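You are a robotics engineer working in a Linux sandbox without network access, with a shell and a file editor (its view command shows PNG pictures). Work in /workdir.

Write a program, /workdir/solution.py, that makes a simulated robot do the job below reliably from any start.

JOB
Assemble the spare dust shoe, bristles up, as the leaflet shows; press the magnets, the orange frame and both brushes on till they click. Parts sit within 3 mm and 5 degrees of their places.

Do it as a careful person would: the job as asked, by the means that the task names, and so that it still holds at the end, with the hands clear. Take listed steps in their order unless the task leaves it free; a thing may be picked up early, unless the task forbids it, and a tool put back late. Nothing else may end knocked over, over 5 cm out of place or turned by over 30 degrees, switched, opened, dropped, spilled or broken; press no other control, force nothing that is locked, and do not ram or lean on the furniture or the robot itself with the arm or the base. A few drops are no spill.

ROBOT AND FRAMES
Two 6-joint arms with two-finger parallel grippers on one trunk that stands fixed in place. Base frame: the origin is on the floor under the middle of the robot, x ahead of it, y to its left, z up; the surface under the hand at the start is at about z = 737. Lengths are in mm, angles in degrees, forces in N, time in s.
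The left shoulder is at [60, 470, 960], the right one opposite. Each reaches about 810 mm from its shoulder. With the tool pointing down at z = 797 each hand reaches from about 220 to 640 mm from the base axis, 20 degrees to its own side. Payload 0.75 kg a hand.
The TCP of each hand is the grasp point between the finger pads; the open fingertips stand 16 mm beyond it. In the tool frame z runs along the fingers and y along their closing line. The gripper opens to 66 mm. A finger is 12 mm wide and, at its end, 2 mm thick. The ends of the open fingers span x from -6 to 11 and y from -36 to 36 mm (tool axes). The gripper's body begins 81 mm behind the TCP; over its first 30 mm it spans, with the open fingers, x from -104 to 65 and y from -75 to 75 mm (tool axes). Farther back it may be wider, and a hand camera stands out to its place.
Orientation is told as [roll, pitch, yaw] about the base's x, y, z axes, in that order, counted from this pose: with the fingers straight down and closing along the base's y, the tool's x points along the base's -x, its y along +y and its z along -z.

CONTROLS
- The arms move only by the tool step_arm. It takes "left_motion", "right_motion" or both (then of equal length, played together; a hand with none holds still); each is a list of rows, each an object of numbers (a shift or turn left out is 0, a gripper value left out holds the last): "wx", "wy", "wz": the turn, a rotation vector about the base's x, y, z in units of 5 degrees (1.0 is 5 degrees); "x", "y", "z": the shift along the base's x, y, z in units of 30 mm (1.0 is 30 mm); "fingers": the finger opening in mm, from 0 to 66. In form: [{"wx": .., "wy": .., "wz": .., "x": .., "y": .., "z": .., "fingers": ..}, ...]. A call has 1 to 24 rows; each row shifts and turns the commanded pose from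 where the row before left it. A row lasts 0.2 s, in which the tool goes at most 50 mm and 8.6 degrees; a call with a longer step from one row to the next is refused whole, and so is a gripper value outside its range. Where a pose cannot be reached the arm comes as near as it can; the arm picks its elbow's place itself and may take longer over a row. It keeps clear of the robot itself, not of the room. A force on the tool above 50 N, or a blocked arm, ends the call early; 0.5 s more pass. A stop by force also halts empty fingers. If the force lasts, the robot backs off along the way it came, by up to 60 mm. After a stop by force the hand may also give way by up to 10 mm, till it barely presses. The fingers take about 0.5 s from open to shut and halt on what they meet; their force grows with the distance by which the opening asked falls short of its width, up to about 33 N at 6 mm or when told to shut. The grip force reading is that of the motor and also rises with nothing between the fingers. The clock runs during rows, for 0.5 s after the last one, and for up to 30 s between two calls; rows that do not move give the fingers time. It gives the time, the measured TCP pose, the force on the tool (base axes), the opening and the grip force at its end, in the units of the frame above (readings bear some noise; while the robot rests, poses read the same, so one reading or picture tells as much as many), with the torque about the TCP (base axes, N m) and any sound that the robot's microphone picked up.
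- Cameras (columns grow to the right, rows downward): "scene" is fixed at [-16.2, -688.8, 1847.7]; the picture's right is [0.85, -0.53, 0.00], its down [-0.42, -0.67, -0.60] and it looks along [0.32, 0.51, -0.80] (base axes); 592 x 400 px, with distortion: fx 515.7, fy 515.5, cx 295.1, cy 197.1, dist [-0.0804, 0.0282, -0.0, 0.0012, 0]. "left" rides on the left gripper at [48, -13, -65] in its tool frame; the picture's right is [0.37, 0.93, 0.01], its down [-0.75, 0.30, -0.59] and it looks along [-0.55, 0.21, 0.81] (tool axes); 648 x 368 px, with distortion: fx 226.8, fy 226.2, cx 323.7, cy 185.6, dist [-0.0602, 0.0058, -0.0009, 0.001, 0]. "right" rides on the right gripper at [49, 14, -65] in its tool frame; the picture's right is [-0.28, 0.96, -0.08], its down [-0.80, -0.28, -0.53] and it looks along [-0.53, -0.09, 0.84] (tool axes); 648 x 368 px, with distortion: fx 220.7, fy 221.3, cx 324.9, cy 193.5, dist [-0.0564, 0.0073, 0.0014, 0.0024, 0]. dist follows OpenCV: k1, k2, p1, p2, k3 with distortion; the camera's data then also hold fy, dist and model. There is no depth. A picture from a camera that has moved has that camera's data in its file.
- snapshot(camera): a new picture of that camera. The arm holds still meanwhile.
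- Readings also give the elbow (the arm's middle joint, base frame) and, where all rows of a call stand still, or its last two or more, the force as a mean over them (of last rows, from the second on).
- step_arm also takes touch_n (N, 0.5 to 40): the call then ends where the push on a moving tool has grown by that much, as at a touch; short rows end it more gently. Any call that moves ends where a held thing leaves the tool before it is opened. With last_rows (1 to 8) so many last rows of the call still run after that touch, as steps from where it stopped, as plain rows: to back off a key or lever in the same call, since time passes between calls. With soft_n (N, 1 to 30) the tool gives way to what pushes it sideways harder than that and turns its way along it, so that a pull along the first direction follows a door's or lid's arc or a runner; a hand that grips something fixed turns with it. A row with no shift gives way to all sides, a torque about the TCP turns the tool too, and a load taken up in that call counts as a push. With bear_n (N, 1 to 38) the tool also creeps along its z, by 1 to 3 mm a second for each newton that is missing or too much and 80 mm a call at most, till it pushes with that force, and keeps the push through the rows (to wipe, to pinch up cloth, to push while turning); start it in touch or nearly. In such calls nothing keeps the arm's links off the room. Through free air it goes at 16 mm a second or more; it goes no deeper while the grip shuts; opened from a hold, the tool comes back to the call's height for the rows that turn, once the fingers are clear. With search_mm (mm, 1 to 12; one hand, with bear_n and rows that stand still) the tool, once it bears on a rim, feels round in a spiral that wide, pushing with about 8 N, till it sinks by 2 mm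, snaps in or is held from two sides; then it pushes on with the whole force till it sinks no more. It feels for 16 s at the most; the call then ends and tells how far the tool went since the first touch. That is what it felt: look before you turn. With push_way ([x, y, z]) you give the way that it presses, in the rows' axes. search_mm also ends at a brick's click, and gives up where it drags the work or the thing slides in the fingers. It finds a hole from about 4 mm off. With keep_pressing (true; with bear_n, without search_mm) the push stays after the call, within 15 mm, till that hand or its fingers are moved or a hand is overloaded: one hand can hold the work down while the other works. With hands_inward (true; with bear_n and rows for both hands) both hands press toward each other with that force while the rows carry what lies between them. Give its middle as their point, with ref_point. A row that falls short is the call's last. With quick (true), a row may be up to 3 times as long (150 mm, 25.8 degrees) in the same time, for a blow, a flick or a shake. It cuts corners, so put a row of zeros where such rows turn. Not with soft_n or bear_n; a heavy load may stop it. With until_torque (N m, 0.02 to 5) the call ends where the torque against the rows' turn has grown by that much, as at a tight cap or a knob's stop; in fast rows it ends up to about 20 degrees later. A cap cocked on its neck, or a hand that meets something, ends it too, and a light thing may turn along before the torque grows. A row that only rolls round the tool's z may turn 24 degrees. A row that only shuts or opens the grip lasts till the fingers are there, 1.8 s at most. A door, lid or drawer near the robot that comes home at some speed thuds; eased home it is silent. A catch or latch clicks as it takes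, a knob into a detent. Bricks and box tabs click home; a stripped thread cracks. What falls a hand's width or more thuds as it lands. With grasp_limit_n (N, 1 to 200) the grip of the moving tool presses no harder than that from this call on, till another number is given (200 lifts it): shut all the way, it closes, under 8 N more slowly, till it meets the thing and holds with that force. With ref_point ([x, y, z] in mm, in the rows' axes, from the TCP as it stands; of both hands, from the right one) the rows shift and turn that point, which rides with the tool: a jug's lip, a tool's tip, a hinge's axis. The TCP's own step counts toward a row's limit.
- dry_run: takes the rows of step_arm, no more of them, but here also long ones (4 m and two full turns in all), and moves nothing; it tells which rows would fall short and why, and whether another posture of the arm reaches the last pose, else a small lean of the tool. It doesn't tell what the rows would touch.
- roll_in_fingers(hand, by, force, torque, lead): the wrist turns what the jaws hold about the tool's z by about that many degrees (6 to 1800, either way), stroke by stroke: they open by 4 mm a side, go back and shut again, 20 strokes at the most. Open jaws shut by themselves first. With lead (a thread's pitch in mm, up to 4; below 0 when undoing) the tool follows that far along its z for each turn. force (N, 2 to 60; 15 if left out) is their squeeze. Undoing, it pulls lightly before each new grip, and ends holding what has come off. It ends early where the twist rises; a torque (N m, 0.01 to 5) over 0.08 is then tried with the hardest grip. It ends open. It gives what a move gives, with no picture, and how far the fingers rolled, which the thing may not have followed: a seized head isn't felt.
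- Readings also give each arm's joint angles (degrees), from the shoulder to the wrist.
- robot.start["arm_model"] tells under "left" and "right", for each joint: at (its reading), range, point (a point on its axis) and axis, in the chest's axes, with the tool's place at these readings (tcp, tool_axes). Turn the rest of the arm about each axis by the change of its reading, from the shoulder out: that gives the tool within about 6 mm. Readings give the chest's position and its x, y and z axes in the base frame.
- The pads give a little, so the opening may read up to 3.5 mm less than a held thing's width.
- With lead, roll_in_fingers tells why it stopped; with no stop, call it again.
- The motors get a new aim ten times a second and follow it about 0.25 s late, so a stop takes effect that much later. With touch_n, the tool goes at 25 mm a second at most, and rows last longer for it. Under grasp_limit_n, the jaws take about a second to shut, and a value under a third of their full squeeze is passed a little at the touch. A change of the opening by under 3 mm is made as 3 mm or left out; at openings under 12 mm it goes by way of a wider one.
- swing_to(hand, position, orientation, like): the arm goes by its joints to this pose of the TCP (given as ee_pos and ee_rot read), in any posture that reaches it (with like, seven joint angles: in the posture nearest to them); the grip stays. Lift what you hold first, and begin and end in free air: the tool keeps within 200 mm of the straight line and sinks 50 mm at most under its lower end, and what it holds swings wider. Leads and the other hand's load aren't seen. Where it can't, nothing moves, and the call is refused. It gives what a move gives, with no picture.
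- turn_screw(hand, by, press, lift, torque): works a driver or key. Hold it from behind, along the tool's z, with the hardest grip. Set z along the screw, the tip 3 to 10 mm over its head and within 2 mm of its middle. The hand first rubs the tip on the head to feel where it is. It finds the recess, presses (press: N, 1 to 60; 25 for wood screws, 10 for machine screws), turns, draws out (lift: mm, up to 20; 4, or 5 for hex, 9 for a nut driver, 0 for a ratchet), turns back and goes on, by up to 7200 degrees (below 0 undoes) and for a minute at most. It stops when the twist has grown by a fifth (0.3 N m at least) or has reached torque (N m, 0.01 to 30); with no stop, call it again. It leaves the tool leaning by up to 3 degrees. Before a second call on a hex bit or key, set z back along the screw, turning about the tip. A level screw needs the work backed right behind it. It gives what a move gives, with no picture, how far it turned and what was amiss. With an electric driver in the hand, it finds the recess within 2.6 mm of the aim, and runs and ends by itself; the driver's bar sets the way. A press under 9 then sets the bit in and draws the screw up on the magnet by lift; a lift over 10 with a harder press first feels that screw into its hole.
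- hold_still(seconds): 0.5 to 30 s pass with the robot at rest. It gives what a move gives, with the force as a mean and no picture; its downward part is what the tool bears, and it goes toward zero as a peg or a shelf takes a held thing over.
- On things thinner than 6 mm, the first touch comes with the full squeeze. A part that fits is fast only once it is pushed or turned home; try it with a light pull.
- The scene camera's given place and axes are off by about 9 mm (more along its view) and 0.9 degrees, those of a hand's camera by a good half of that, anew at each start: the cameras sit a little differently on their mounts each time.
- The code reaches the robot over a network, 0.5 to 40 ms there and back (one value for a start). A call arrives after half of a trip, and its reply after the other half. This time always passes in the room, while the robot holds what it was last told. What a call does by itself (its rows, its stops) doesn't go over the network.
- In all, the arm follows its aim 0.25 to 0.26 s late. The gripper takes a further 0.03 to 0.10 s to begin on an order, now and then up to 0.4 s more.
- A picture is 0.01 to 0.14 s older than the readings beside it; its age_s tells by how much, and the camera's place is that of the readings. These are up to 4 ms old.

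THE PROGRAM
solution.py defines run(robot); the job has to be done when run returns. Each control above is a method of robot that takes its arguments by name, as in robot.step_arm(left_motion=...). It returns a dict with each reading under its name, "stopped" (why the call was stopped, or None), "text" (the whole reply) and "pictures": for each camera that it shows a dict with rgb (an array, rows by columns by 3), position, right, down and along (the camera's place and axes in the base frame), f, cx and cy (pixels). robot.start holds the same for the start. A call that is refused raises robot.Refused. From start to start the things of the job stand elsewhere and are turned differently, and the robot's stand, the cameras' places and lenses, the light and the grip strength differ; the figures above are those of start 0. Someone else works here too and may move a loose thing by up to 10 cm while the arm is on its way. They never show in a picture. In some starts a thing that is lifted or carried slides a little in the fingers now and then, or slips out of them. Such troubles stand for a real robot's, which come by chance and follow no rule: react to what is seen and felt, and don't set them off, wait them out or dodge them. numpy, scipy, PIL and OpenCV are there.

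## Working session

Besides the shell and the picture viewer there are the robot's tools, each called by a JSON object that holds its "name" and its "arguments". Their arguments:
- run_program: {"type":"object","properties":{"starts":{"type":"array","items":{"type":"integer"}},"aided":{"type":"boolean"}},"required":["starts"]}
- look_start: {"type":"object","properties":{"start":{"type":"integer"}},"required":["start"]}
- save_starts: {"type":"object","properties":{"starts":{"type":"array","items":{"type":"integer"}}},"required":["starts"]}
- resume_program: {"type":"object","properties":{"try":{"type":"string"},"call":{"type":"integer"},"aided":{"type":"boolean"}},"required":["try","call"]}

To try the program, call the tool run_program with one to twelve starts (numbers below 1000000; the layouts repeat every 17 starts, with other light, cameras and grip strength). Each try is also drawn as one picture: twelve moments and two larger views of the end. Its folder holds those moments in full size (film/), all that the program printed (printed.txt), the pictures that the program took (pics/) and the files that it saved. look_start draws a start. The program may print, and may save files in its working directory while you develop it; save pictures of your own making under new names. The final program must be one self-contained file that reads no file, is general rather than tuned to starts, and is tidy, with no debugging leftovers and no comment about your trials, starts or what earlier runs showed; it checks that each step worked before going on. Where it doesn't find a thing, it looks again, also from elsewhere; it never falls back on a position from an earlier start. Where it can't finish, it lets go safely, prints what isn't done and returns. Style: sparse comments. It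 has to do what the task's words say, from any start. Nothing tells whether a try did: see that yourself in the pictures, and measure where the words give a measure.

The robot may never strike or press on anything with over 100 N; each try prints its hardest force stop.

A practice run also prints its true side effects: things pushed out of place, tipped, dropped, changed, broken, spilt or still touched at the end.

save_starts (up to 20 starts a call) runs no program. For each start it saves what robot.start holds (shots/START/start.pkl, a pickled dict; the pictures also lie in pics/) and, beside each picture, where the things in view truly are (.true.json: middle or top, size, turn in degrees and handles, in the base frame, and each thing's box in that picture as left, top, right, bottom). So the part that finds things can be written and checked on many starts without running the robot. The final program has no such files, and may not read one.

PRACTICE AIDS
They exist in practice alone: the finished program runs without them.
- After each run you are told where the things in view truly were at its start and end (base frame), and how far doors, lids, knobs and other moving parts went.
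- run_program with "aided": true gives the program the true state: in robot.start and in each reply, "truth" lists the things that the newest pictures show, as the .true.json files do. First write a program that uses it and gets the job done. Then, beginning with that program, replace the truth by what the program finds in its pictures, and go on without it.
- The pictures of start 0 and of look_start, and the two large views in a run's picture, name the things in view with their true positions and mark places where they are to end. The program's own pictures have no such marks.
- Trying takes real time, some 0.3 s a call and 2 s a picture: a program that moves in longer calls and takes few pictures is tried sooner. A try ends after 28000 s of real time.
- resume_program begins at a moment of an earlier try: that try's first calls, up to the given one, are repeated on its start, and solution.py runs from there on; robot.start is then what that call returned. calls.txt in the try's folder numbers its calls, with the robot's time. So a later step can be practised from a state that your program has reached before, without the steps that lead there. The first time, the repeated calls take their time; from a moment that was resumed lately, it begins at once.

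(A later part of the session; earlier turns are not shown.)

```bash
cd /workdir && cat src/3_shapes.py src/4_vision.py
```

```text
# ---------------------------------------------------------------- shapes
# Drawing sizes; the kit's scale is measured. Body, frame and brushes share one frame of
# reference: its origin lies under the spindle bore and x points to the hose bore.

WIDE_END, NARROW_END, SPAN = 52.0, 43.0, 88.0
FLANK = np.arccos((WIDE_END - NARROW_END) / SPAN)
SOCKETS = np.array([[46.0, 28.0], [46.0, -28.0]])


def circle(x, y, radius, count, outward=1):
    angle = (np.arange(count) + 0.5) * 2 * np.pi / count
    normals = np.c_[np.cos(angle), np.sin(angle)]
    return normals * radius + [x, y], normals * outward


def oval(inset, outward=1):
    along = np.linspace(0, 1, 24)[1:-1]
    angle = np.r_[np.linspace(FLANK, 2 * np.pi - FLANK, 42), 0 * along - FLANK,
                  np.linspace(-FLANK, FLANK, 34), 0 * along + FLANK]
    share = np.r_[np.zeros(42), along, np.ones(34), along[::-1]]
    normals = np.c_[np.cos(angle), np.sin(angle)]
    radius = WIDE_END + (NARROW_END - WIDE_END) * share - inset
    return normals * radius[:, None] + np.c_[SPAN * share, 0 * share], normals * outward


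def oval_distance(x, y):
    y = np.abs(y)
    along = x * np.sin(FLANK) - y * np.cos(FLANK)
    return np.where(along < 0, np.hypot(x, y) - WIDE_END,
                    np.where(along > SPAN * np.sin(FLANK), np.hypot(x - SPAN, y) - NARROW_END,
                             y * np.sin(FLANK) + x * np.cos(FLANK) - WIDE_END))


def socket_distance(x, y):
    return np.hypot(x - SOCKETS[0, 0], np.abs(y) - SOCKETS[0, 1])


def between(value, low, high):
    return np.maximum(low - value, value - high)


def joined(*pieces):
    return tuple(np.concatenate(column) for column in zip(*pieces))


def chosen(piece, keep):
    return tuple(column[keep] for column in piece)


def rim(curve, z):
    """A level edge: its points, tangents and outward directions."""
    points, normals = curve
    zero = np.zeros(len(points))
    return np.c_[points, zero + z], np.c_[-normals[:, 1], normals[:, 0], zero], np.c_[normals, zero]


def facing(curve, eye):
    """How squarely the wall under each point faces the eye, from -1 to 1."""
    sight = eye - np.c_[curve[0], np.zeros(len(curve[0]))]
    return (sight[:, :2] * curve[1]).sum(1) / norm(sight)


def silhouette(curve, eye, low, high):
    return rim(curve, np.where(facing(curve, eye) > 0, low, high))


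def upright_edge(point, outward, heights):
    ones = np.ones((len(heights), 1))
    return np.c_[ones * point, heights], ones * UP, ones * np.r_[outward, 0]


def wall_grips(x, radius, angles, z, width):
    """Grips across a round wall: x, y, the fingertips' height, the closing direction and the width."""
    return [(x + radius * np.cos(a), radius * np.sin(a), z, a, width) for a in np.array(angles) * DEG]


def flank_grips(places, inset, z, width):
    return [(x, side * (WIDE_END - inset - x * np.cos(FLANK)) / np.sin(FLANK), z, side * FLANK, width)
            for x in places for side in (1, -1)]


def whiteness(rgb):
    return rgb[..., :2].min(-1)


def orangeness(rgb):
    return 0.7 * (rgb[..., 0] - rgb[..., 2])


def darkness(rgb):
    return -rgb.max(-1)


def greyness(rgb):
    return 300 * (rgb[..., 0] - rgb[..., 2]) / (rgb[..., 0] + rgb[..., 2] + 40).clip(1)


class Body:
    height = 16.0
    middle = np.array([39.5, 0.0, 16.0])
    tone, colour, symmetry = staticmethod(whiteness), 'white', 1
    curve = joined(oval(0), circle(0, 0, 29, 40, -1), circle(SPAN, 0, 22, 32, -1),
                   *(circle(x, y, 6.4, 12, -1) for x, y in SOCKETS))
    grips = ([(47.5, 0, 9, 0, 39)] + wall_grips(0, 40, range(75, 300, 15), 9, 24)
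             + wall_grips(SPAN, 32, range(-105, 120, 15), 9, 22))

    def distance(self, x, y, z):
        bores = np.maximum(29 - np.hypot(x, y), 22 - np.hypot(x - SPAN, y))
        return np.maximum(np.maximum(oval_distance(x, y), bores), between(z, 0, self.height))

    def outline(self, eye):
        return rim(self.curve, self.height)


class Frame:
    height, top, band = 8.0, 17.0, 20.0
    middle = np.array([39.5, 0.0, 4.0])
    tone, colour, symmetry = staticmethod(orangeness), 'orange', 1
    grips = (flank_grips([46.5], 14.6, 1.5, 29) + wall_grips(SPAN, 33, range(-90, 105, 30), 1.5, 20)
             + wall_grips(0, 42, range(90, 285, 30), 1.5, 20))

    def __init__(self):
        inner = oval(self.band, -1)
        eyes = joined(*(circle(x, y, 9.7, 16) for x, y in SOCKETS))
        self.curve = joined(oval(0), chosen(inner, socket_distance(*inner[0].T) > 12),
                            chosen(eyes, oval_distance(*eyes[0].T) < -self.band - 2),
                            *(circle(x, y, 6.4, 10, -1) for x, y in SOCKETS))

    def distance(self, x, y, z):
        eye = socket_distance(x, y)
        plan = np.maximum(np.minimum(between(oval_distance(x, y), -self.band, 0), eye - 9.7), 6.4 - eye)
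        return np.maximum(plan, between(z, 0, self.height))

    def outline(self, eye):
        side = facing(self.curve, eye)
        broad = side * self.height / norm(eye - self.middle) > 0.02
        return joined(rim(chosen(self.curve, (side < 0.03) | broad), self.height), rim(chosen(self.curve, broad), 0))


class Brush:
    height, band, strip = 45.0, 10.0, 8.0
    tone, colour, symmetry = staticmethod(darkness), 'dark', 1

    def __init__(self, end, opens):
        self.end, self.opens = end, opens
        self.middle = np.array([end - 45.0 * opens, 0.0, 4.0])
        walls = joined(oval(0), oval(self.band, -1))
        outer = (WIDE_END - end * np.cos(FLANK)) / np.sin(FLANK)
        across = outer - self.band * np.array([0.25, 0.5, 0.75])
        ends = np.c_[np.full(6, end), np.r_[across, -across]], np.tile([opens, 0.0], (6, 1))
        self.curve = joined(chosen(walls, (end - walls[0][:, 0]) * opens > 1.5), ends)
        self.corners = [(np.array([end, side * y]), np.array([0.0, side * out]))
                        for side in (1, -1) for y, out in ((outer, 1), (outer - self.band, -1))]
        x, radius, apex = (0, WIDE_END, 180) if opens > 0 else (SPAN, NARROW_END, 0)
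        self.grips = (wall_grips(x, radius - self.band / 2, np.arange(-90, 91, 15) + apex, 1.5, self.band)
                      + flank_grips([end - 25 * opens], self.band / 2, 1.5, self.band))

    def distance(self, x, y, z):
        thinner = np.where(z > self.strip, 1.0, 0.0)
        plan = np.maximum(between(oval_distance(x, y), -self.band, 0), (x - self.end) * self.opens) + thinner
        return np.maximum(plan, between(z, 0, self.height))

    def outline(self, eye):
        edges = [rim(chosen(self.curve, facing(self.curve, eye) > 0), 0)]
        for corner, side in self.corners:
            sight = eye[:2] - corner
            if sight[0] * self.opens * (sight @ side) < 0:
                edges.append(upright_edge(corner, side + [self.opens, 0], np.linspace(1.5, self.strip - 1, 4)))
        return joined(*edges)


class Collar:
    height, radius, bore = 22.0, 28.5, 25.0
    middle = np.array([0.0, 0.0, 11.0])
    tone, colour, symmetry = staticmethod(darkness), 'dark', np.inf
    curve = joined(circle(0, 0, radius, 40), circle(0, 0, bore, 32, -1))
    grips = wall_grips(0, 0, range(0, 180, 15), 12, 57)

    def distance(self, x, y, z):
        return np.maximum(between(np.hypot(x, y), self.bore, self.radius), between(z, 0, self.height))

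    def outline(self, eye):
        glossy = (facing(self.curve, eye) > 0) & (norm(self.curve[0]) > self.bore + 1)
        return silhouette(chosen(self.curve, ~glossy), eye, 0, self.height)


class Grille:
    height, radius, deck, knob = 21.0, 21.5, 6.0, 6.0
    middle = np.array([0.0, 0.0, 6.0])
    tone, colour, symmetry = staticmethod(greyness), 'metal', np.inf
    curve = circle(0, 0, radius, 40)
    grips = wall_grips(0, 0, range(0, 180, 15), 11, 12)

    def distance(self, x, y, z):
        r = np.hypot(x, y)
        return np.minimum(np.maximum(r - self.radius, between(z, 0, self.deck)),
                          np.maximum(r - self.knob, between(z, 0, self.height)))

    def outline(self, eye):
        return rim(self.curve, self.deck)


class Magnet:
    """Upright. Its side mirrors the table, so only the top shows."""
    height, radius, bevel = 15.0, 6.0, 1.0
    middle = np.array([0.0, 0.0, 15.0])
    tone, colour, symmetry = staticmethod(greyness), 'metal', np.inf
    curve = circle(0, 0, radius - bevel / 2, 24)
    grips = wall_grips(0, 0, range(0, 180, 15), 6, 12)

    def distance(self, x, y, z):
        return np.maximum(np.hypot(x, y) - self.radius, between(z, 0, self.height))

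    def outline(self, eye):
        return rim(self.curve, self.height)


class LyingMagnet:
    """Along x. Only the band that mirrors the room above shows against the table."""
    height, radius, half = 12.0, 6.0, 7.5
    middle = np.array([0.0, 0.0, 6.0])
    tone, colour, symmetry = staticmethod(greyness), 'metal', 2
    grips = [(0, 0, 1.5, np.pi / 2, 12), (0, 0, 1.5, 0, 15)]

    def distance(self, x, y, z):
        return np.maximum(np.hypot(y, z - self.radius) - self.radius, np.abs(x) - self.half)

    def outline(self, eye):
        middle, end = np.arctan2(eye[1], eye[2] - self.radius) / 2, self.half - 0.3
        run = np.linspace(-0.8, 0.8, 7)
        x = np.r_[run, run, np.ones(5), -np.ones(5)] * end
        angle = middle + np.r_[np.ones(7), -np.ones(7), run[1:-1], run[1:-1]] * 58 * DEG
        around = np.c_[0 * x, np.cos(angle), -np.sin(angle)]
        along, sides = np.tile([1.0, 0, 0], (24, 1)), (np.arange(24) < 14)[:, None]
        return (np.c_[x, self.radius * np.sin(angle), self.radius * (1 + np.cos(angle))],
                np.where(sides, along, around),
                np.where(sides, around * np.sign(angle - middle)[:, None], along * np.sign(x)[:, None]))


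class Fingers:
    """The two fingers in the tool frame."""
    middle = TIP
    tone = staticmethod(lambda rgb: -60 * np.log(rgb.max(-1).clip(0) + 40))

    def __init__(self, opening):
        self.half = opening / 2

    def section(self, back):
        """The x and y spans of one finger at a distance behind its tip."""
        return (-1.34 - 0.357 * back, 8.39 + 0.203 * back,
                self.half + 0.098 * back, self.half + 2.09 + 0.4305 * back)

    def distance(self, x, y, z):
        back = TIP[2] - z
        x0, x1, y0, y1 = self.section(back)
        knuckle = np.clip(back - 48, 0, 14) * 0.8
        return np.maximum(np.maximum(between(x, x0, x1 + knuckle), between(np.abs(y), y0, y1)), between(back, 0, 80))

    def outline(self, eye):
        edges = []
        for side in (1, -1):
            for i, j, length, outward in ((1, 3, 36, 1), (0, 2, 55, -1)):
                back = np.linspace(1.5, length, 16)
                spans = self.section(back)
                points = np.c_[spans[i], side * spans[j], TIP[2] - back]
                edges.append((points, np.gradient(points, axis=0), np.tile([outward, side * outward, 0], (16, 1))))
            tip = np.c_[np.linspace(1, 6, 4), np.full(4, side * self.half), np.full(4, TIP[2])]
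            edges.append((tip, np.tile([1.0, 0, 0], (4, 1)), np.tile([0, -side, 0.2], (4, 1))))
        return joined(*edges)


class Part:
    """A shape with a size and a place."""

    def __init__(self, name, shape, T=None, scale=1.0):
        self.name, self.shape, self.pose, self.scale = name, shape, T, scale

    @property
    def middle(self):
        return self.shape.middle * self.scale

    @property
    def place(self):
        return apply(self.pose, self.middle)

    def at(self, T):
        return Part(self.name, self.shape, T, self.scale)

    def volume(self, step):
        """Points that fill the part, in its own frame."""
        points = np.mgrid[-54:135:step, -54:55:step, 0:47:step].reshape(3, -1)
        return points.T[self.shape.distance(*points) < step / 2] * self.scale

    def distance(self, points):
        local = (points - self.pose[:3, 3]) @ self.pose[:3, :3] / self.scale
        return self.shape.distance(local[..., 0], local[..., 1], local[..., 2]) * self.scale


# ---------------------------------------------------------------- pictures

CELL = 3.0
GRID = np.stack(np.meshgrid(np.arange(120, 840, CELL), np.arange(-450, 630, CELL), indexing='ij'), -1)


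def ramp(value, low, high):
    return np.clip((value - low) / (high - low), 0, 1)


def disc(radius):
    size = 2 * int(round(radius / CELL)) + 1
    return cv2.getStructuringElement(cv2.MORPH_ELLIPSE, (size, size))


class View:
    """A picture from a hand's camera; its place follows the arm's calibration."""

    def __init__(self, arm, picture):
        self.arm, self.joints, self.opening = arm, arm.joints, arm.opening
        self.rgb = np.asarray(picture['rgb'], np.float32)
        self.focal = np.array([picture['f'], picture.get('fy', picture['f'])])
        self.centre = np.array([picture['cx'], picture['cy']])
        self.lens = np.array(picture.get('dist', np.zeros(5)), float)
        self.locate()

    def locate(self):
        self.tool = forward(self.arm.shoulder, self.joints + self.arm.offsets)[0]
        self.pose = self.tool @ self.arm.mount
        self.eye = self.pose[:3, 3]
        self.fingers = Part('fingers', Fingers(self.opening), self.tool)

    def project(self, points):
        local = (points - self.eye) @ self.pose[:3, :3]
        depth = np.maximum(local[..., 2], 1)
        x, y = local[..., 0] / depth, local[..., 1] / depth
        r = np.minimum(x * x + y * y, 7)
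        k1, k2, p1, p2, k3 = self.lens
        gain, near = 1 + r * (k1 + r * (k2 + r * k3)), r < 7
        return np.stack([x * gain + near * (2 * p1 * x * y + p2 * (r + 2 * x * x)),
                         y * gain + near * (p1 * (r + 2 * y * y) + 2 * p2 * x * y)], -1) * self.focal + self.centre

    def inside(self, pixels, border=3):
        return ((pixels > border) & (pixels < np.array(self.rgb.shape[1::-1]) - 1 - border)).all(-1)

    def sample(self, pixels, image=None):
        return cv2.remap(self.rgb if image is None else image, pixels.astype(np.float32), None, cv2.INTER_LINEAR,
                         borderMode=cv2.BORDER_REPLICATE)

    def hidden(self, points, things, margin=0.0):
        sight = self.eye - points
        length = norm(sight)[:, None]
        steps = np.minimum(np.r_[0.8, 1.6:60:1.8, 62:110:4], length)
        samples = points[:, None] + sight[:, None] * (steps / length)[..., None]
        covered = np.zeros(len(points), bool)
        for thing in things:
            covered |= thing.distance(samples).min(1) < margin
        return covered

    def behind_fingers(self, points, margin=1.0):
        sight = points - self.eye
        length = norm(sight)[:, None]
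        samples = self.eye + sight[:, None] * (np.minimum(np.r_[12:135:2.0], length) / length)[..., None]
        return self.fingers.distance(samples).min(1) < margin

    @cached_property
    def open_pixels(self):
        """1 where the fingers leave the view free."""
        rows, columns = self.rgb.shape[:2]
        pixels = np.stack(np.meshgrid(np.arange(1.5, columns, 4), np.arange(1.5, rows, 4)), -1)
        K = np.array([[self.focal[0], 0, self.centre[0]], [0, self.focal[1], self.centre[1]], [0, 0, 1]])
        plain = cv2.undistortPoints(pixels.reshape(-1, 1, 2), K, self.lens).reshape(-1, 2)
        free = ~self.behind_fingers(apply(self.pose, np.c_[plain, np.ones(len(plain))] * 200), 1.5)
        return cv2.resize(free.reshape(pixels.shape[:2]).astype(np.float32), (columns, rows))

    @cached_property
    def colours(self):
        """For each kind of surface, how much each pixel looks like it, judged against the table."""
        rgb = cv2.GaussianBlur(self.rgb, (0, 0), 0.7)
        warm = greyness(rgb) - self.arm.table_tone
        bare = (np.abs(warm) < 12) & (rgb[..., 2] > 45) & (self.open_pixels > 0.9)
        red, green, blue = np.moveaxis(rgb / (np.median(rgb[bare], 0) if bare.sum() > 500 else 110), -1, 0)
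        other, dim = np.maximum(ramp(warm, 14, 28), ramp(red, 1.55, 1.8)), ramp(blue, 0.62, 0.42)
        orange = ramp(warm, 80, 120) * ramp(red, 1.15, 1.45)
        return {'table': (1 - other) * (1 - dim), 'orange': orange, 'dark': dim * (1 - orange),
                'white': other * ramp(np.minimum(green, blue + 0.2), 1.0, 1.25),
                'metal': other * ramp(warm, 130, 100) * ramp(green, 0.25, 0.4),
                'brown': ramp(warm, 80, 110) * (1 - orange)}

    def plan(self, image, z):
        """An image laid on the map's grid at the level z, and how much each cell of it counts."""
        points = np.dstack([GRID, np.full(GRID.shape[:2], z)])
        pixels = self.project(points)
        sharp = (self.eye[2] - z) / norm(points - self.eye) ** 3 * 1e5
        return self.sample(pixels, image.astype(np.float32)), self.sample(pixels, self.open_pixels) * self.inside(pixels) * sharp

    def edges_of(self, part, others=()):
        """The part's visible outline, as points, tangents and outward directions in its own frame."""
        points, tangents, outward = part.shape.outline(apply(inv(part.pose), self.eye) / part.scale)
        edge = points * part.scale, tangents, outward
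        edge = chosen(edge, self.inside(self.project(apply(part.pose, edge[0]))))
        if isinstance(part.shape, Fingers) or not len(edge[0]):
            return edge
        world = apply(part.pose, edge[0])
        near = [other for other in others if norm(other.place - part.place) < 260]
        return chosen(edge, ~(self.hidden(world, [part], -0.15) | self.hidden(world, near, 0.5)
                              | self.behind_fingers(world)))

    def across(self, T, edge):
        """Pixels of an outline and its outward normals in the picture."""
        pixels = self.project(apply(T, edge[0]))
        along = self.project(apply(T, edge[0] + 0.05 * edge[1])) - pixels
        normals = along[..., ::-1] * [1, -1] / (norm(along)[..., None] + 1e-12)
        out = self.project(apply(T, edge[0] + 0.05 * edge[2])) - pixels
        return pixels, normals * np.sign((out * normals).sum(-1))[..., None]

    def seek(self, pixels, normals, tone, radius):
        """For each outline point, the offset of the best matching edge along its normal, or nan."""
        steps = np.arange(-radius - 2.5, radius + 2.51, 0.25)
        profile = tone(self.sample(pixels[:, None] + normals[:, None] * steps[None, :, None]))
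        slope = -4 * gaussian_filter1d(profile, 2.6, axis=1, order=1)
        peaks = (slope >= np.roll(slope, 1, 1)) & (slope > np.roll(slope, -1, 1)) & (np.abs(steps) <= radius)
        merit = np.where(peaks, slope, 0) * np.exp(-0.5 * (steps / radius) ** 2)
        best, row = merit.argmax(1).clip(1, len(steps) - 2), np.arange(len(pixels))
        a, b, c = slope[row, best - 1], slope[row, best], slope[row, best + 1]
        offset = steps[best] + 0.125 * (a - c) / np.minimum(a - 2 * b + c, -1e-6)
        return np.where((merit[row, best] > 0) & (b > 4.5), offset, np.nan)


class Match:
    """A part's pose fitted to the edges in pictures, near a prior pose with the given spread."""

    def __init__(self, views, part, spread, others=(), point=None, start=None, radii=(7, 4, 2.5, 1.5)):
        point = part.middle if point is None else point
        prior = np.zeros((7, 7))
        prior[:6, :6] = np.diag(1 / np.square(spread)) if np.ndim(spread) == 1 else inv(spread)
        prior[6, 6] = 1 / 0.2 ** 2
        T, bloom = part.pose if start is None else start, 0.0
        self.camera = views[0].pose
        self.pose, self.share, self.count, self.error, self.information = T, 0.0, 0, 9.0, prior[:6, :6]
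        for radius in radii:
            found, expected = [], 0
            for view in views:
                edge = view.edges_of(part.at(T), others)
                if len(edge[0]):
                    pixels, normals = view.across(T, edge)
                    offset = view.seek(pixels, normals, part.shape.tone, radius)
                    expected += len(offset)
                    found.append((view,) + chosen((edge[0], pixels + normals * offset[:, None], normals),
                                                  np.isfinite(offset)))
            if sum(len(item[1]) for item in found) < 6:
                self.share, self.count = 0.0, 0
                return
            for _ in range(4):
                J, miss = joined(*(self.linearised(T, point, *item) for item in found))
                miss = miss - bloom
                weight = 1 / (1 + (miss / (radius / 4)) ** 2) / max(0.5, radius / 5) ** 2
                H = J.T @ (J * weight[:, None]) + prior
                step = np.linalg.solve(H, J.T @ (miss * weight) - prior @ np.r_[gap(part.pose, T, point), bloom])
                T, bloom = twisted(T, step[:6], point), bloom + step[6]
            self.pose, self.information = T, inv(inv(H)[:6, :6])
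            self.count = int((np.abs(miss) < 0.8).sum())
            self.share, self.error = self.count / expected, float(np.median(np.abs(miss)))

    @staticmethod
    def linearised(T, point, view, points, targets, normals):
        world = apply(T, points)
        pixels = view.project(world)
        slope = ((view.project(world + 0.01 * np.eye(3)[:, None]) - pixels) * normals).sum(-1).T / 0.01
        return (np.c_[slope, np.cross(world - apply(T, point), slope), np.ones(len(world))],
                ((targets - pixels) * normals).sum(1))


def contrast(view, part, poses, others=(), reach=1.5):
    """How well the part's outline, as seen at its present pose, meets edges at each of these poses."""
    edge = view.edges_of(part, others)
    if len(edge[0]) < 6:
        return np.zeros(len(poses))
    edge = chosen(edge, slice(None, None, len(edge[0]) // 70 + 1))
    pixels, normals = view.across(poses, edge)
    step = part.shape.tone(view.sample(pixels - reach * normals)) - part.shape.tone(view.sample(pixels + reach * normals))
    return (np.tanh(step / 30) * view.inside(pixels)).mean(1)


def spread(level, height, tilt, yaw):
    return np.array([level, level, height, tilt * DEG, tilt * DEG, yaw * DEG])


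def find_mount(views):
    """Moves the camera to where the fingers' outline shows it to sit; returns how sure that is."""
    view = copy(views[0])
    view.rgb = np.sqrt(np.mean([other.rgb ** 2 for other in views], 0))
    view.pose, view.eye = view.arm.mount, view.arm.mount[:3, 3]
    fingers = view.fingers.at(np.eye(4))
    steps = np.arange(-18, 18.1, 2.0)
    poses = shift(*np.array(list(itertools.product(steps, steps[1:-1], steps))).T)
    best = np.argsort(-contrast(view, fingers, poses, reach=2.5))[:6]
    match = max((Match([view], fingers, spread(6, 6, 0.4, 0.4), point=view.eye, start=poses[i]) for i in best),
                key=lambda match: match.count - 20 * match.error)
    view.arm.mount = inv(match.pose) @ view.pose
    return match


def candidates(views, part, level, count=3, allowed=1.0):
    """The likeliest poses of a part on the table, by its colour inside and the table's around it."""
    shape = part.shape

    def merged(colour, heights, unseen):
        plans = [view.plan(view.colours[colour], level + z * part.scale) for view in views for z in heights]
        return ((sum(a * w for a, w in plans) + 0.02 * unseen) / (sum(w for _, w in plans) + 0.02)).astype(np.float32)

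    inside = merged(shape.colour, [3, 0.75 * shape.height] if shape.colour == 'dark' else [shape.middle[2] + 1], 0.4)
    around = merged('table', [0], 0.4)
    half = 33 if shape.symmetry == 1 else 14
    x, y = np.mgrid[-half:half + 1, -half:half + 1] * CELL / part.scale
    yaws = np.arange(0, max(2 * np.pi / shape.symmetry, 0.01), (10 if shape.symmetry == 1 else 45) * DEG)
    scores = []
    for yaw in yaws:
        distance = shape.distance(x * np.cos(yaw) + y * np.sin(yaw) + shape.middle[0],
                                  y * np.cos(yaw) - x * np.sin(yaw), np.full(x.shape, 4.0))
        core, halo = ramp(distance, 1.5, -1.5), ramp(np.abs(distance - 8), 5, 3)
        scores.append(cv2.filter2D(inside, -1, core / core.sum()) * cv2.filter2D(around, -1, halo / halo.sum()))
    best, which = np.max(scores, 0) * allowed, np.argmax(scores, 0)
    for _ in range(count):
        cell = np.unravel_index(best.argmax(), best.shape)
        if best[cell] > 0.12:
            yield best[cell], flat(*GRID[cell], level, yaws[which[cell]]) @ shift(-part.middle[0], 0, 0)
        best[norm(GRID - GRID[cell]) < 20] = 0


def sighting(view, part, level):
    """The body or the frame in one picture, while the camera's place is still uncertain."""
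    matches = []
    for _, T in candidates([view], part, level, 2):
        for yaw in (0, np.pi):
            guess = part.at(twisted(T, np.r_[0, 0, 0, 0, 0, yaw], part.middle))
            matches.append(Match([view], guess, spread(20, 20, 5, 15), radii=(10, 10, 7, 7, 4, 4, 2.5, 1.5)))
    return max((match for match in matches if match.share > 0.75 and match.count > 90),
               key=lambda match: match.count, default=None)


def calibrate(mounts, sightings, level):
    """Fits both arms' errors, the table's level and the kit's scale to the sightings that agree."""
    names = sorted({part.name for _, part, _ in sightings})
    latest = {part.name: match.pose for _, part, match in sightings}
    x = np.r_[level, 0.97, np.zeros(30), np.ravel([np.r_[latest[n][:2, 3], yaw_of(latest[n])] for n in names])]
    floor = np.diag(np.square(spread(0.35, 0.35, 0.12, 0.12)))
    used = [(view, part, inv(match.camera) @ match.pose, np.linalg.cholesky(inv(inv(match.information) + floor)).T)
            for view, part, match in sightings]

    def misses(x):
        rows, priors = [], [[(x[0] - level) / 20, (x[1] - 0.97) / 0.05]]
        for (arm, (mount, root)), values in zip(mounts.items(), x[2:32].reshape(2, 15)):
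            arm.offsets, arm.shoulder = values[:6] * DEG, arm.told_shoulder + values[6:9]
            arm.mount = twisted(mount, np.linalg.solve(root, values[9:]), ORIGIN)
            priors.append(values / np.r_[0.8, 0.25, 0.5, 2.5, 2, 3, 5, 4, 1.2, np.full(6, 0.7)])
        for view, part, seen, root in used:
            camera = forward(view.arm.shoulder, view.joints + view.arm.offsets)[0] @ view.arm.mount
            px, py, yaw = x[32:].reshape(-1, 3)[names.index(part.name)]
            measured = camera @ pose(seen[:3, :3], seen[:3, 3] * x[1] / part.scale)
            rows.append(root @ gap(flat(px, py, x[0], yaw), measured, part.shape.middle * x[1]))
        return np.array(rows), np.concatenate(priors)

    while True:
        x = least_squares(lambda x: np.append(*misses(x)), x, loss='soft_l1', f_scale=2, x_scale='jac', max_nfev=40).x
        errors = norm(misses(x)[0])
        if errors.max() < 7 or len(used) < 5:
            return x[0], x[1], [(view, part) for view, part, _, _ in used]
        used.pop(errors.argmax())
```

```bash
cd /workdir && cat src/5_bench.py src/6_hands.py src/7_handling.py
```

```text
# ---------------------------------------------------------------- the bench

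HOVER = 75.0
PLATFORM_EDGE, PLATFORM_TOP = 212.0, 838.0


def box(x0, x1, y, z0, z1):
    """Points on the skin of a box that lies evenly about y = 0."""
    axes = [np.linspace(a, b, int((b - a) / 22) + 2) for a, b in ((x0, x1), (-y, y), (z0, z1))]
    return np.array([p for p in itertools.product(*axes) if p[0] in (x0, x1) or abs(p[1]) == y or p[2] == z1])


HAND_SKIN = np.vstack([box(-30, 30, 75, -105, -65), box(-104, -40, 22, -135, -93), box(40, 66, 30, -85, -55),
                       box(-38, 38, 38, -225, -150)[::2]])


def finger_edges(opening):
    back = np.array([0, 6, 14, 26, 42, 62.0])
    x0, x1, y0, y1 = Fingers(opening).section(back)
    return np.vstack([np.c_[x, side * y, TIP[2] - back] for x in (x0, x1) for y in (y0, y1) for side in (1, -1)])


def on_map(chart, points):
    cells = np.rint((points[..., :2] - GRID[0, 0]) / CELL).astype(int)
    return chart[cells[..., 0].clip(0, chart.shape[0] - 1), cells[..., 1].clip(0, chart.shape[1] - 1)]


class Bench:
    """The table, the parts on it and whatever else stands there."""

    def __init__(self, level, scale):
        self.level, self.scale = level, scale
        self.parts, self.fitted = [], []
        self.fixed = np.zeros(GRID.shape[:2], np.float32)
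        self.bare = np.ones(GRID.shape[:2], np.uint8)

    def others(self, part):
        return [other for other in self.parts if other is not part and other.pose is not None]

    def footprint(self, part):
        """The distance of each cell of the map from a part."""
        return part.distance(np.dstack([GRID, np.full(GRID.shape[:2], part.pose[2, 3] + 4)]))

    def chart(self, views):
        """Maps the free table, and the height of all that is no part, from where the table shows."""
        def shows(images, z):
            plans = [view.plan(image, self.level + z) for view, image in zip(views, images)]
            return np.any([(value > 0.7) & (weight > 0.08) for value, weight in plans], 0).astype(np.uint8)

        images = [cv2.erode(view.colours['table'].astype(np.float32), np.ones((3, 3))) for view in views]
        patches = cv2.findContours(cv2.morphologyEx(shows(images, 0), cv2.MORPH_OPEN, disc(9)),
                                   cv2.RETR_EXTERNAL, cv2.CHAIN_APPROX_SIMPLE)[0]
        table = cv2.fillConvexPoly(np.zeros(GRID.shape[:2], np.uint8), cv2.convexHull(max(patches, key=cv2.contourArea)), 1)
        for (view, image), part in itertools.product(zip(views, images), self.others(None)):
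            pixels = view.project(apply(part.pose, part.volume(3)))
            mask = np.zeros_like(image)
            mask[tuple(np.rint(pixels[view.inside(pixels, 0)]).astype(int).T[::-1])] = 1
            np.maximum(image, cv2.dilate(mask, disc(6 + 12 * view.focal[0] / norm(part.place - view.eye))), out=image)
        height = np.full(table.shape, 290.0)
        for z in (90, 70, 56, 44, 34, 26, 18, 10, 0):
            height[shows(images, z) > 0] = z
        self.bare = cv2.morphologyEx(table * (height == 0), cv2.MORPH_OPEN, disc(6))
        depth = cv2.distanceTransform(1 - self.bare, cv2.DIST_L2, 3) * CELL
        behind = np.cumsum(cv2.erode(table, disc(24)), 0) > 0
        self.fixed = (np.minimum(height, 30 + 2.2 * depth) * behind).astype(np.float32)
        self.fixed[GRID[..., 0] < PLATFORM_EDGE] = PLATFORM_TOP - self.level

    def guesses(self, views, part):
        """Where a part may lie in these views, best first, each with a mark from 0 to 1."""
        others, found = self.others(part), []
        allowed = np.all([self.footprint(other) > 6 for other in others], 0)
        for score, T in candidates(views, part, self.level, 6, allowed):
            loose = spread(5, 0.5, 0.1, 10 if part.shape.symmetry == 1 else 40)
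            match = Match(views, part.at(T), loose, others, radii=(5, 4, 2.5, 2.5, 1.5))
            points = apply(match.pose, part.volume(4))
            if all((other.distance(points) < 0).mean() < 0.08 for other in others):
                found.append((score * match.share, match.pose))
        return sorted(found, key=lambda guess: -guess[0])

    def skyline(self, skipped=()):
        """The height of everything but the skipped parts."""
        heights = self.fixed.copy()
        for part in self.others(None):
            if part not in skipped:
                top = part.pose[2, 3] - self.level + getattr(part.shape, 'top', part.shape.height) * part.scale
                heights = np.maximum(heights, np.float32(top) * (self.footprint(part) < 1.5))
        return heights + np.float32(self.level)

    def spots(self, part, count, keep_free=()):
        """Poses on the table with room for a part."""
        free = self.bare * (self.skyline([p for p in self.parts if p.name == part.name]) < self.level + 1)
        for ghost in keep_free:
            free = free * (self.footprint(ghost) > 30)
        room = cv2.distanceTransform(free.astype(np.uint8), cv2.DIST_L2, 5) * CELL
        points = part.volume(6)
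        cells = RANDOM.choice(GRID[room > 14], 6000)
        poses = flat(*cells.T, self.level, RANDOM.uniform(-np.pi, np.pi, len(cells))) @ shift(-part.middle[0], 0, 0)
        return poses[on_map(room, apply(poses, points[points[:, 2] < 1][::2])).min(1) > 14][:count]


def headroom(chart, points):
    return (points[..., 2] - on_map(chart, points)).min(-1)


class Grips:
    """The ways to hold a part, as tool poses in its frame, leaning about the closing line."""

    def __init__(self, bench, part, grips=None, leans=(0, -12, 12, -24, 24, -36, 36), margin=16):
        rows = itertools.product(part.shape.grips if grips is None else grips, (0, np.pi), leans)
        x, y, z, across, width, half_turn, lean = np.array([(*grip, a, b * DEG) for grip, a, b in rows]).T
        self.poses = (flat(x * part.scale, y * part.scale, z * part.scale, across + half_turn - np.pi / 2)
                      @ shift(3 * np.sin(lean), 0, 4.9 * np.abs(np.sin(lean))) @ turn('y', -lean) @ DOWN @ shift(*-TIP))
        self.bench, self.lean, self.width = bench, lean, width * part.scale
        self.strain = 0.025 * np.hypot(x - part.shape.middle[0], y)
        self.fingers = np.array([finger_edges(min(w + margin, 66)) for w in self.width])

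    def costs(self, arm, poses, skipped, only=True):
        """How awkward each grip is with the part at each pose; infinite where the hand does not get there."""
        tools = np.asarray(poses)[:, None] @ self.poses
        q = arm.solve(tools)
        fits = in_range(q, 3 * DEG) & in_range(arm.solve(raised(tools, HOVER)), 1 * DEG) & only
        skyline = self.bench.skyline(skipped[:1])
        skin = apply(tools[fits], HAND_SKIN)
        fingers = apply(tools[fits], self.fingers[np.nonzero(fits)[1]])
        clear = ((headroom(cv2.dilate(skyline, disc(15)), skin) > 7)
                 & (headroom(cv2.dilate(self.bench.skyline(skipped), disc(6)), fingers) > 0))
        cost = np.full(fits.shape, np.inf)
        cost[fits] = np.where(clear, 0.4 * ramp(headroom(cv2.dilate(skyline, disc(30)), skin), 12, 0), np.inf)
        return (cost + 0.5 * ramp(q[..., 2], 62 * DEG, 39 * DEG) + 0.5 * ramp(q[..., 4], 35 * DEG, 17 * DEG)
                + 0.2 * ramp(np.abs(q[..., 5]), 90 * DEG, 170 * DEG) + 0.3 * np.abs(q[..., 3]))


# ---------------------------------------------------------------- looking and moving

TABLE_GUESS = 740.0


class Hands:
    """Both arms at the bench; one works while the other waits beside its shoulder."""

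    def __init__(self, robot):
        self.robot = robot
        self.arms = [Arm(robot, 'left'), Arm(robot, 'right')]
        self.bench = Bench(TABLE_GUESS, 0.97)
        self.working = None

    def look(self, arm):
        arm.read(self.robot.hold_still(seconds=0.5))
        return View(arm, self.robot.snapshot(camera=arm.side)['pictures'][arm.side])

    def route(self, arm, stations):
        """Joint positions through these stations, lifted over what is in the way; None if that fails."""
        skin = [HAND_SKIN, finger_edges(66), finger_edges(0)]
        if arm.load:
            skin.append(apply(arm.load.pose, arm.load.volume(8)))
        skyline = cv2.dilate(self.bench.skyline(), disc(18))
        path = []
        for a, b in zip(stations, stations[1:]):
            count = int(np.abs((b - a) / np.array([4, 4, 5, 8, 6, 8])).max() / DEG) + 2
            path += [a + (b - a) * (k + 1) / count for k in range(count)]
        tools = np.array([forward(arm.shoulder, q + arm.offsets)[0] for q in path])
        lifts = np.clip(22 - headroom(skyline, apply(tools, np.vstack(skin))), 0, None)
        lifts = maximum_filter1d(lifts, 3)
        path = arm.solve(np.array([raised(arm.pose, lifts[0]), *raised(tools, lifts), tools[-1]]))
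        return path if lifts.max() < 90 and in_range(path, -5 * DEG).all() else None

    def go(self, arm, goal, fingers=None):
        """Takes a hand through free air to a pose."""
        if self.working not in (None, arm):
            self.park(self.working)
        self.working = arm
        ends = [arm.joints, arm.solve(goal)]
        drawn_in = [np.r_[q[0], np.array([5, 88, 0, 87]) * DEG, q[5]] for q in ends]
        for stations in (ends, [ends[0], *drawn_in, ends[1]]):
            path = self.route(arm, stations)
            if path is not None:
                if not arm.follow(path, fingers=fingers, rest=1):
                    raise Failed(f'the {arm.side} hand was stopped on its way')
                return
        raise Failed(f'no free way for the {arm.side} hand')

    def park(self, arm):
        self.working = None
        self.go(arm, shift(300, arm.shoulder[1], 1020) @ DOWN)
        self.working = None

    def overview(self, arm):
        y, yaw = (230, -15) if arm.side == 'left' else (-120, 15)
        views = []
        for x, z, pitch in ((250, 980, 0), (370, 980, 0), (480, 950, -18)):
            self.go(arm, shift(x, y, z) @ turn('y', pitch * DEG) @ turn('z', yaw * DEG) @ DOWN, 66)
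            views.append(self.look(arm))
        return views

    def look_round(self, arm, target):
        """Views of a point from postures that differ in every joint."""
        views, sign = [], 1 if arm.side == 'left' else -1
        bearing = np.arctan2(*(target - arm.shoulder)[1::-1])
        for reach, swing, spin, height in ((400, 0, 0, 330), (540, -14, -70, 390), (540, 8, 60, 390), (545, 0, 150, 350)):
            wrist = apply(flat(*arm.shoulder[:2], target[2], bearing + sign * swing * DEG), [reach, 0, height])
            sight = (target - wrist) / norm(target - wrist)
            axis = np.cross(sight, UP)
            lean = pose(rot(axis / norm(axis) * np.arccos(-sight[2])), wrist + HAND * sight)
            goal = lean @ turn('z', bearing + sign * spin * DEG) @ DOWN
            if in_range(arm.solve(goal)):
                self.go(arm, goal, 66)
                views.append(self.look(arm))
        return views

    def survey(self):
        """Calibrates both arms on the body and the frame; returns the views taken."""
        marks = [Part('body', Body(), scale=self.bench.scale), Part('frame', Frame(), scale=self.bench.scale)]
        views, mounts, sightings = [], {}, []

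        def note(new):
            views.extend(new)
            for view, part in itertools.product(new, marks):
                match = sighting(view, part, TABLE_GUESS)
                if match:
                    sightings.append((view, part, match))

        for arm in self.arms:
            self.park(arm)
        for arm in self.arms:
            new = self.overview(arm)
            information = find_mount(new).information
            mounts[arm] = arm.mount, np.linalg.cholesky(information).T
            tones = []
            for view in new:
                view.locate()
                tone, weight = view.plan(greyness(cv2.blur(view.rgb, (3, 3))), TABLE_GUESS)
                tones.append(tone[(weight > 0.1) & (np.abs(GRID - [420, 110]) < [110, 270]).all(-1)])
            arm.table_tone = np.median(np.concatenate(tones))
            note(new)
        target = np.mean([part.at(T).place for part in marks for _, T in candidates(views, part, TABLE_GUESS, 1)], 0)
        for arm in self.arms[::-1]:
            note(self.look_round(arm, target))
        level, scale, _ = calibrate(mounts, sightings, TABLE_GUESS)
        self.bench = Bench(level, scale)
        for view in views:
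            view.locate()
        return views

    def track(self, view, part, off=6.0):
        """Updates a part that lies about where it was; False if it is not seen there."""
        shape, others = part.shape, self.bench.others(part)
        if view.arm.load and view.arm.load.name != part.name:
            others.append(view.arm.load.at(view.tool @ view.arm.load.pose))
        steps = np.linspace(-off, off, 2 * int(off / 1.2) + 1)
        yaws = {1: np.linspace(-off, off, 5), 2: np.arange(-90, 90, 12.0) * min(off / 6, 1)}.get(shape.symmetry, [0])
        starts = []
        for yaw in yaws:
            turned = twisted(part.pose, np.r_[0, 0, 0, 0, 0, yaw * DEG], part.middle)
            poses = shift(*np.array(list(itertools.product(steps, steps))).T, 0) @ turned
            scores = contrast(view, part.at(turned), poses, others, reach=2.0)
            starts.append((scores.max(), poses[scores.argmax()]))
        start = max(starts, key=lambda item: item[0])[1]
        match = Match([view], part.at(start), spread(3, 0.02, 0.01, 8 if len(yaws) > 1 else 0.01), others, radii=(4, 2.5, 1.5))
        if match.share > 0.55 and match.count > (30 if shape.symmetry == 1 else 10):
            part.pose = flat(*match.pose[:2, 3], part.pose[2, 3], yaw_of(match.pose))
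            return match
        return None


# ---------------------------------------------------------------- handling

REGRIP_COST = 1.2
TIPPING_TURN = 80 * DEG


def cheapest(costs):
    return np.unravel_index(costs.argmin(), costs.shape)


class Handling(Hands):
    """Picking parts up and putting them down."""

    def costs(self, grips, poses, skipped, only=(True, True)):
        return np.array([grips.costs(arm, poses, skipped, use) for arm, use in zip(self.arms, only)])

    def pick(self, arm, part, grips, index):
        grip, width = grips.poses[index], grips.width[index]
        self.go(arm, raised(part.pose @ grip, HOVER), 66)
        self.track(self.look(arm), part)
        arm.line(raised(part.pose @ grip, part.shape.height + 10 - apply(grip, TIP)[2]), fingers=width + 16)
        self.track(self.look(arm), part, 3)
        arm.settle(part.pose @ grip, within=0.9)
        arm.fingers(0)
        self.track(self.look(arm), part, 3)
        arm.load, arm.load_width, part.pose = part.at(inv(arm.pose) @ part.pose), arm.opening, None
        arm.line(raised(arm.pose, HOVER))

    def put(self, arm, part, place):
        goal = place @ inv(arm.load.pose)
        self.go(arm, raised(goal, HOVER))
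        arm.line(raised(goal, 8))
        arm.line(raised(goal, -0.7), pace=3, free=False)
        arm.fingers(arm.load_width + 16)
        part.pose, part.shape, arm.load = place, arm.load.shape, None
        arm.line(raised(arm.pose, HOVER))

    def relocate(self, part, spots, extra, limit=np.inf):
        """Moves a part to the cheapest of these spots; False if none comes under the limit."""
        grips = Grips(self.bench, part)
        taking = self.costs(grips, [part.pose], [part]) + np.abs(grips.lean) * 0.5 + grips.strain
        costs = taking + self.costs(grips, spots, [part], np.isfinite(taking)) + np.reshape(extra, (-1, 1))
        if not costs.min(initial=np.inf) < limit:
            return False
        k, spot, index = cheapest(costs)
        self.pick(self.arms[k], part, grips, index)
        self.put(self.arms[k], part, spots[spot])
        return True

    def fetch(self, part, grips, using):
        """Picks a part up with a grip that suits its use (costs by arm and grip), regripping if need be."""
        for _ in range(4):
            direct = self.costs(grips, [part.pose], [part])[:, 0] + using
            if direct.min() > using.min() + REGRIP_COST:
                spots = self.bench.spots(part, 400)
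                later = (self.costs(grips, spots, [part], using < using.min() + 1.5) + using[:, None]).min((0, 2))
                best = np.argsort(later)[:120]
                if self.relocate(part, spots[best], later[best] + REGRIP_COST, direct.min()):
                    continue
            if np.isfinite(direct.min()):
                k, index = cheapest(direct)
                self.pick(self.arms[k], part, grips, index)
                return k, index
        raise Failed(f'no way to take the {part.name}')

    def stand(self, magnet):
        """Takes a lying magnet with the hand leaning one way and sets it upright leaning the other."""
        grips = Grips(self.bench, magnet, magnet.shape.grips[:1], (-44, -39, -34, 34, 39, 44))
        ahead = np.sign(grips.poses[:, 0, 2])
        grips.poses = shift(-2.5 * ahead, 0, 0) @ grips.poses
        upright = Part(magnet.name, Magnet(), scale=magnet.scale)
        spots = self.bench.spots(upright, 500)
        costs = np.full((2, len(spots), len(ahead)), np.inf)
        turns = {}
        for sign in (1, -1):
            turns[sign] = shift(0, 0, 8.3 * magnet.scale) @ turn('y', sign * TIPPING_TURN) @ shift(*-magnet.middle)
            costs = np.minimum(costs, self.costs(grips, spots @ turns[sign], [magnet], [ahead == sign] * 2))
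        costs += self.onward(upright, spots)[:, None]
        k, index = self.fetch(magnet, grips, costs.min(1))
        arm = self.arms[k]
        arm.load = upright.at(arm.load.pose @ inv(turns[ahead[index]]))
        self.put(arm, magnet, spots[costs[k, :, index].argmin()])

    def onward(self, part, spots):
        near = min(self.arms, key=lambda arm: norm(arm.shoulder - self.bench.parts[0].place))
        return 3 * ramp(norm(spots[:, :2, 3] - near.shoulder[:2]), 520, 700)
```

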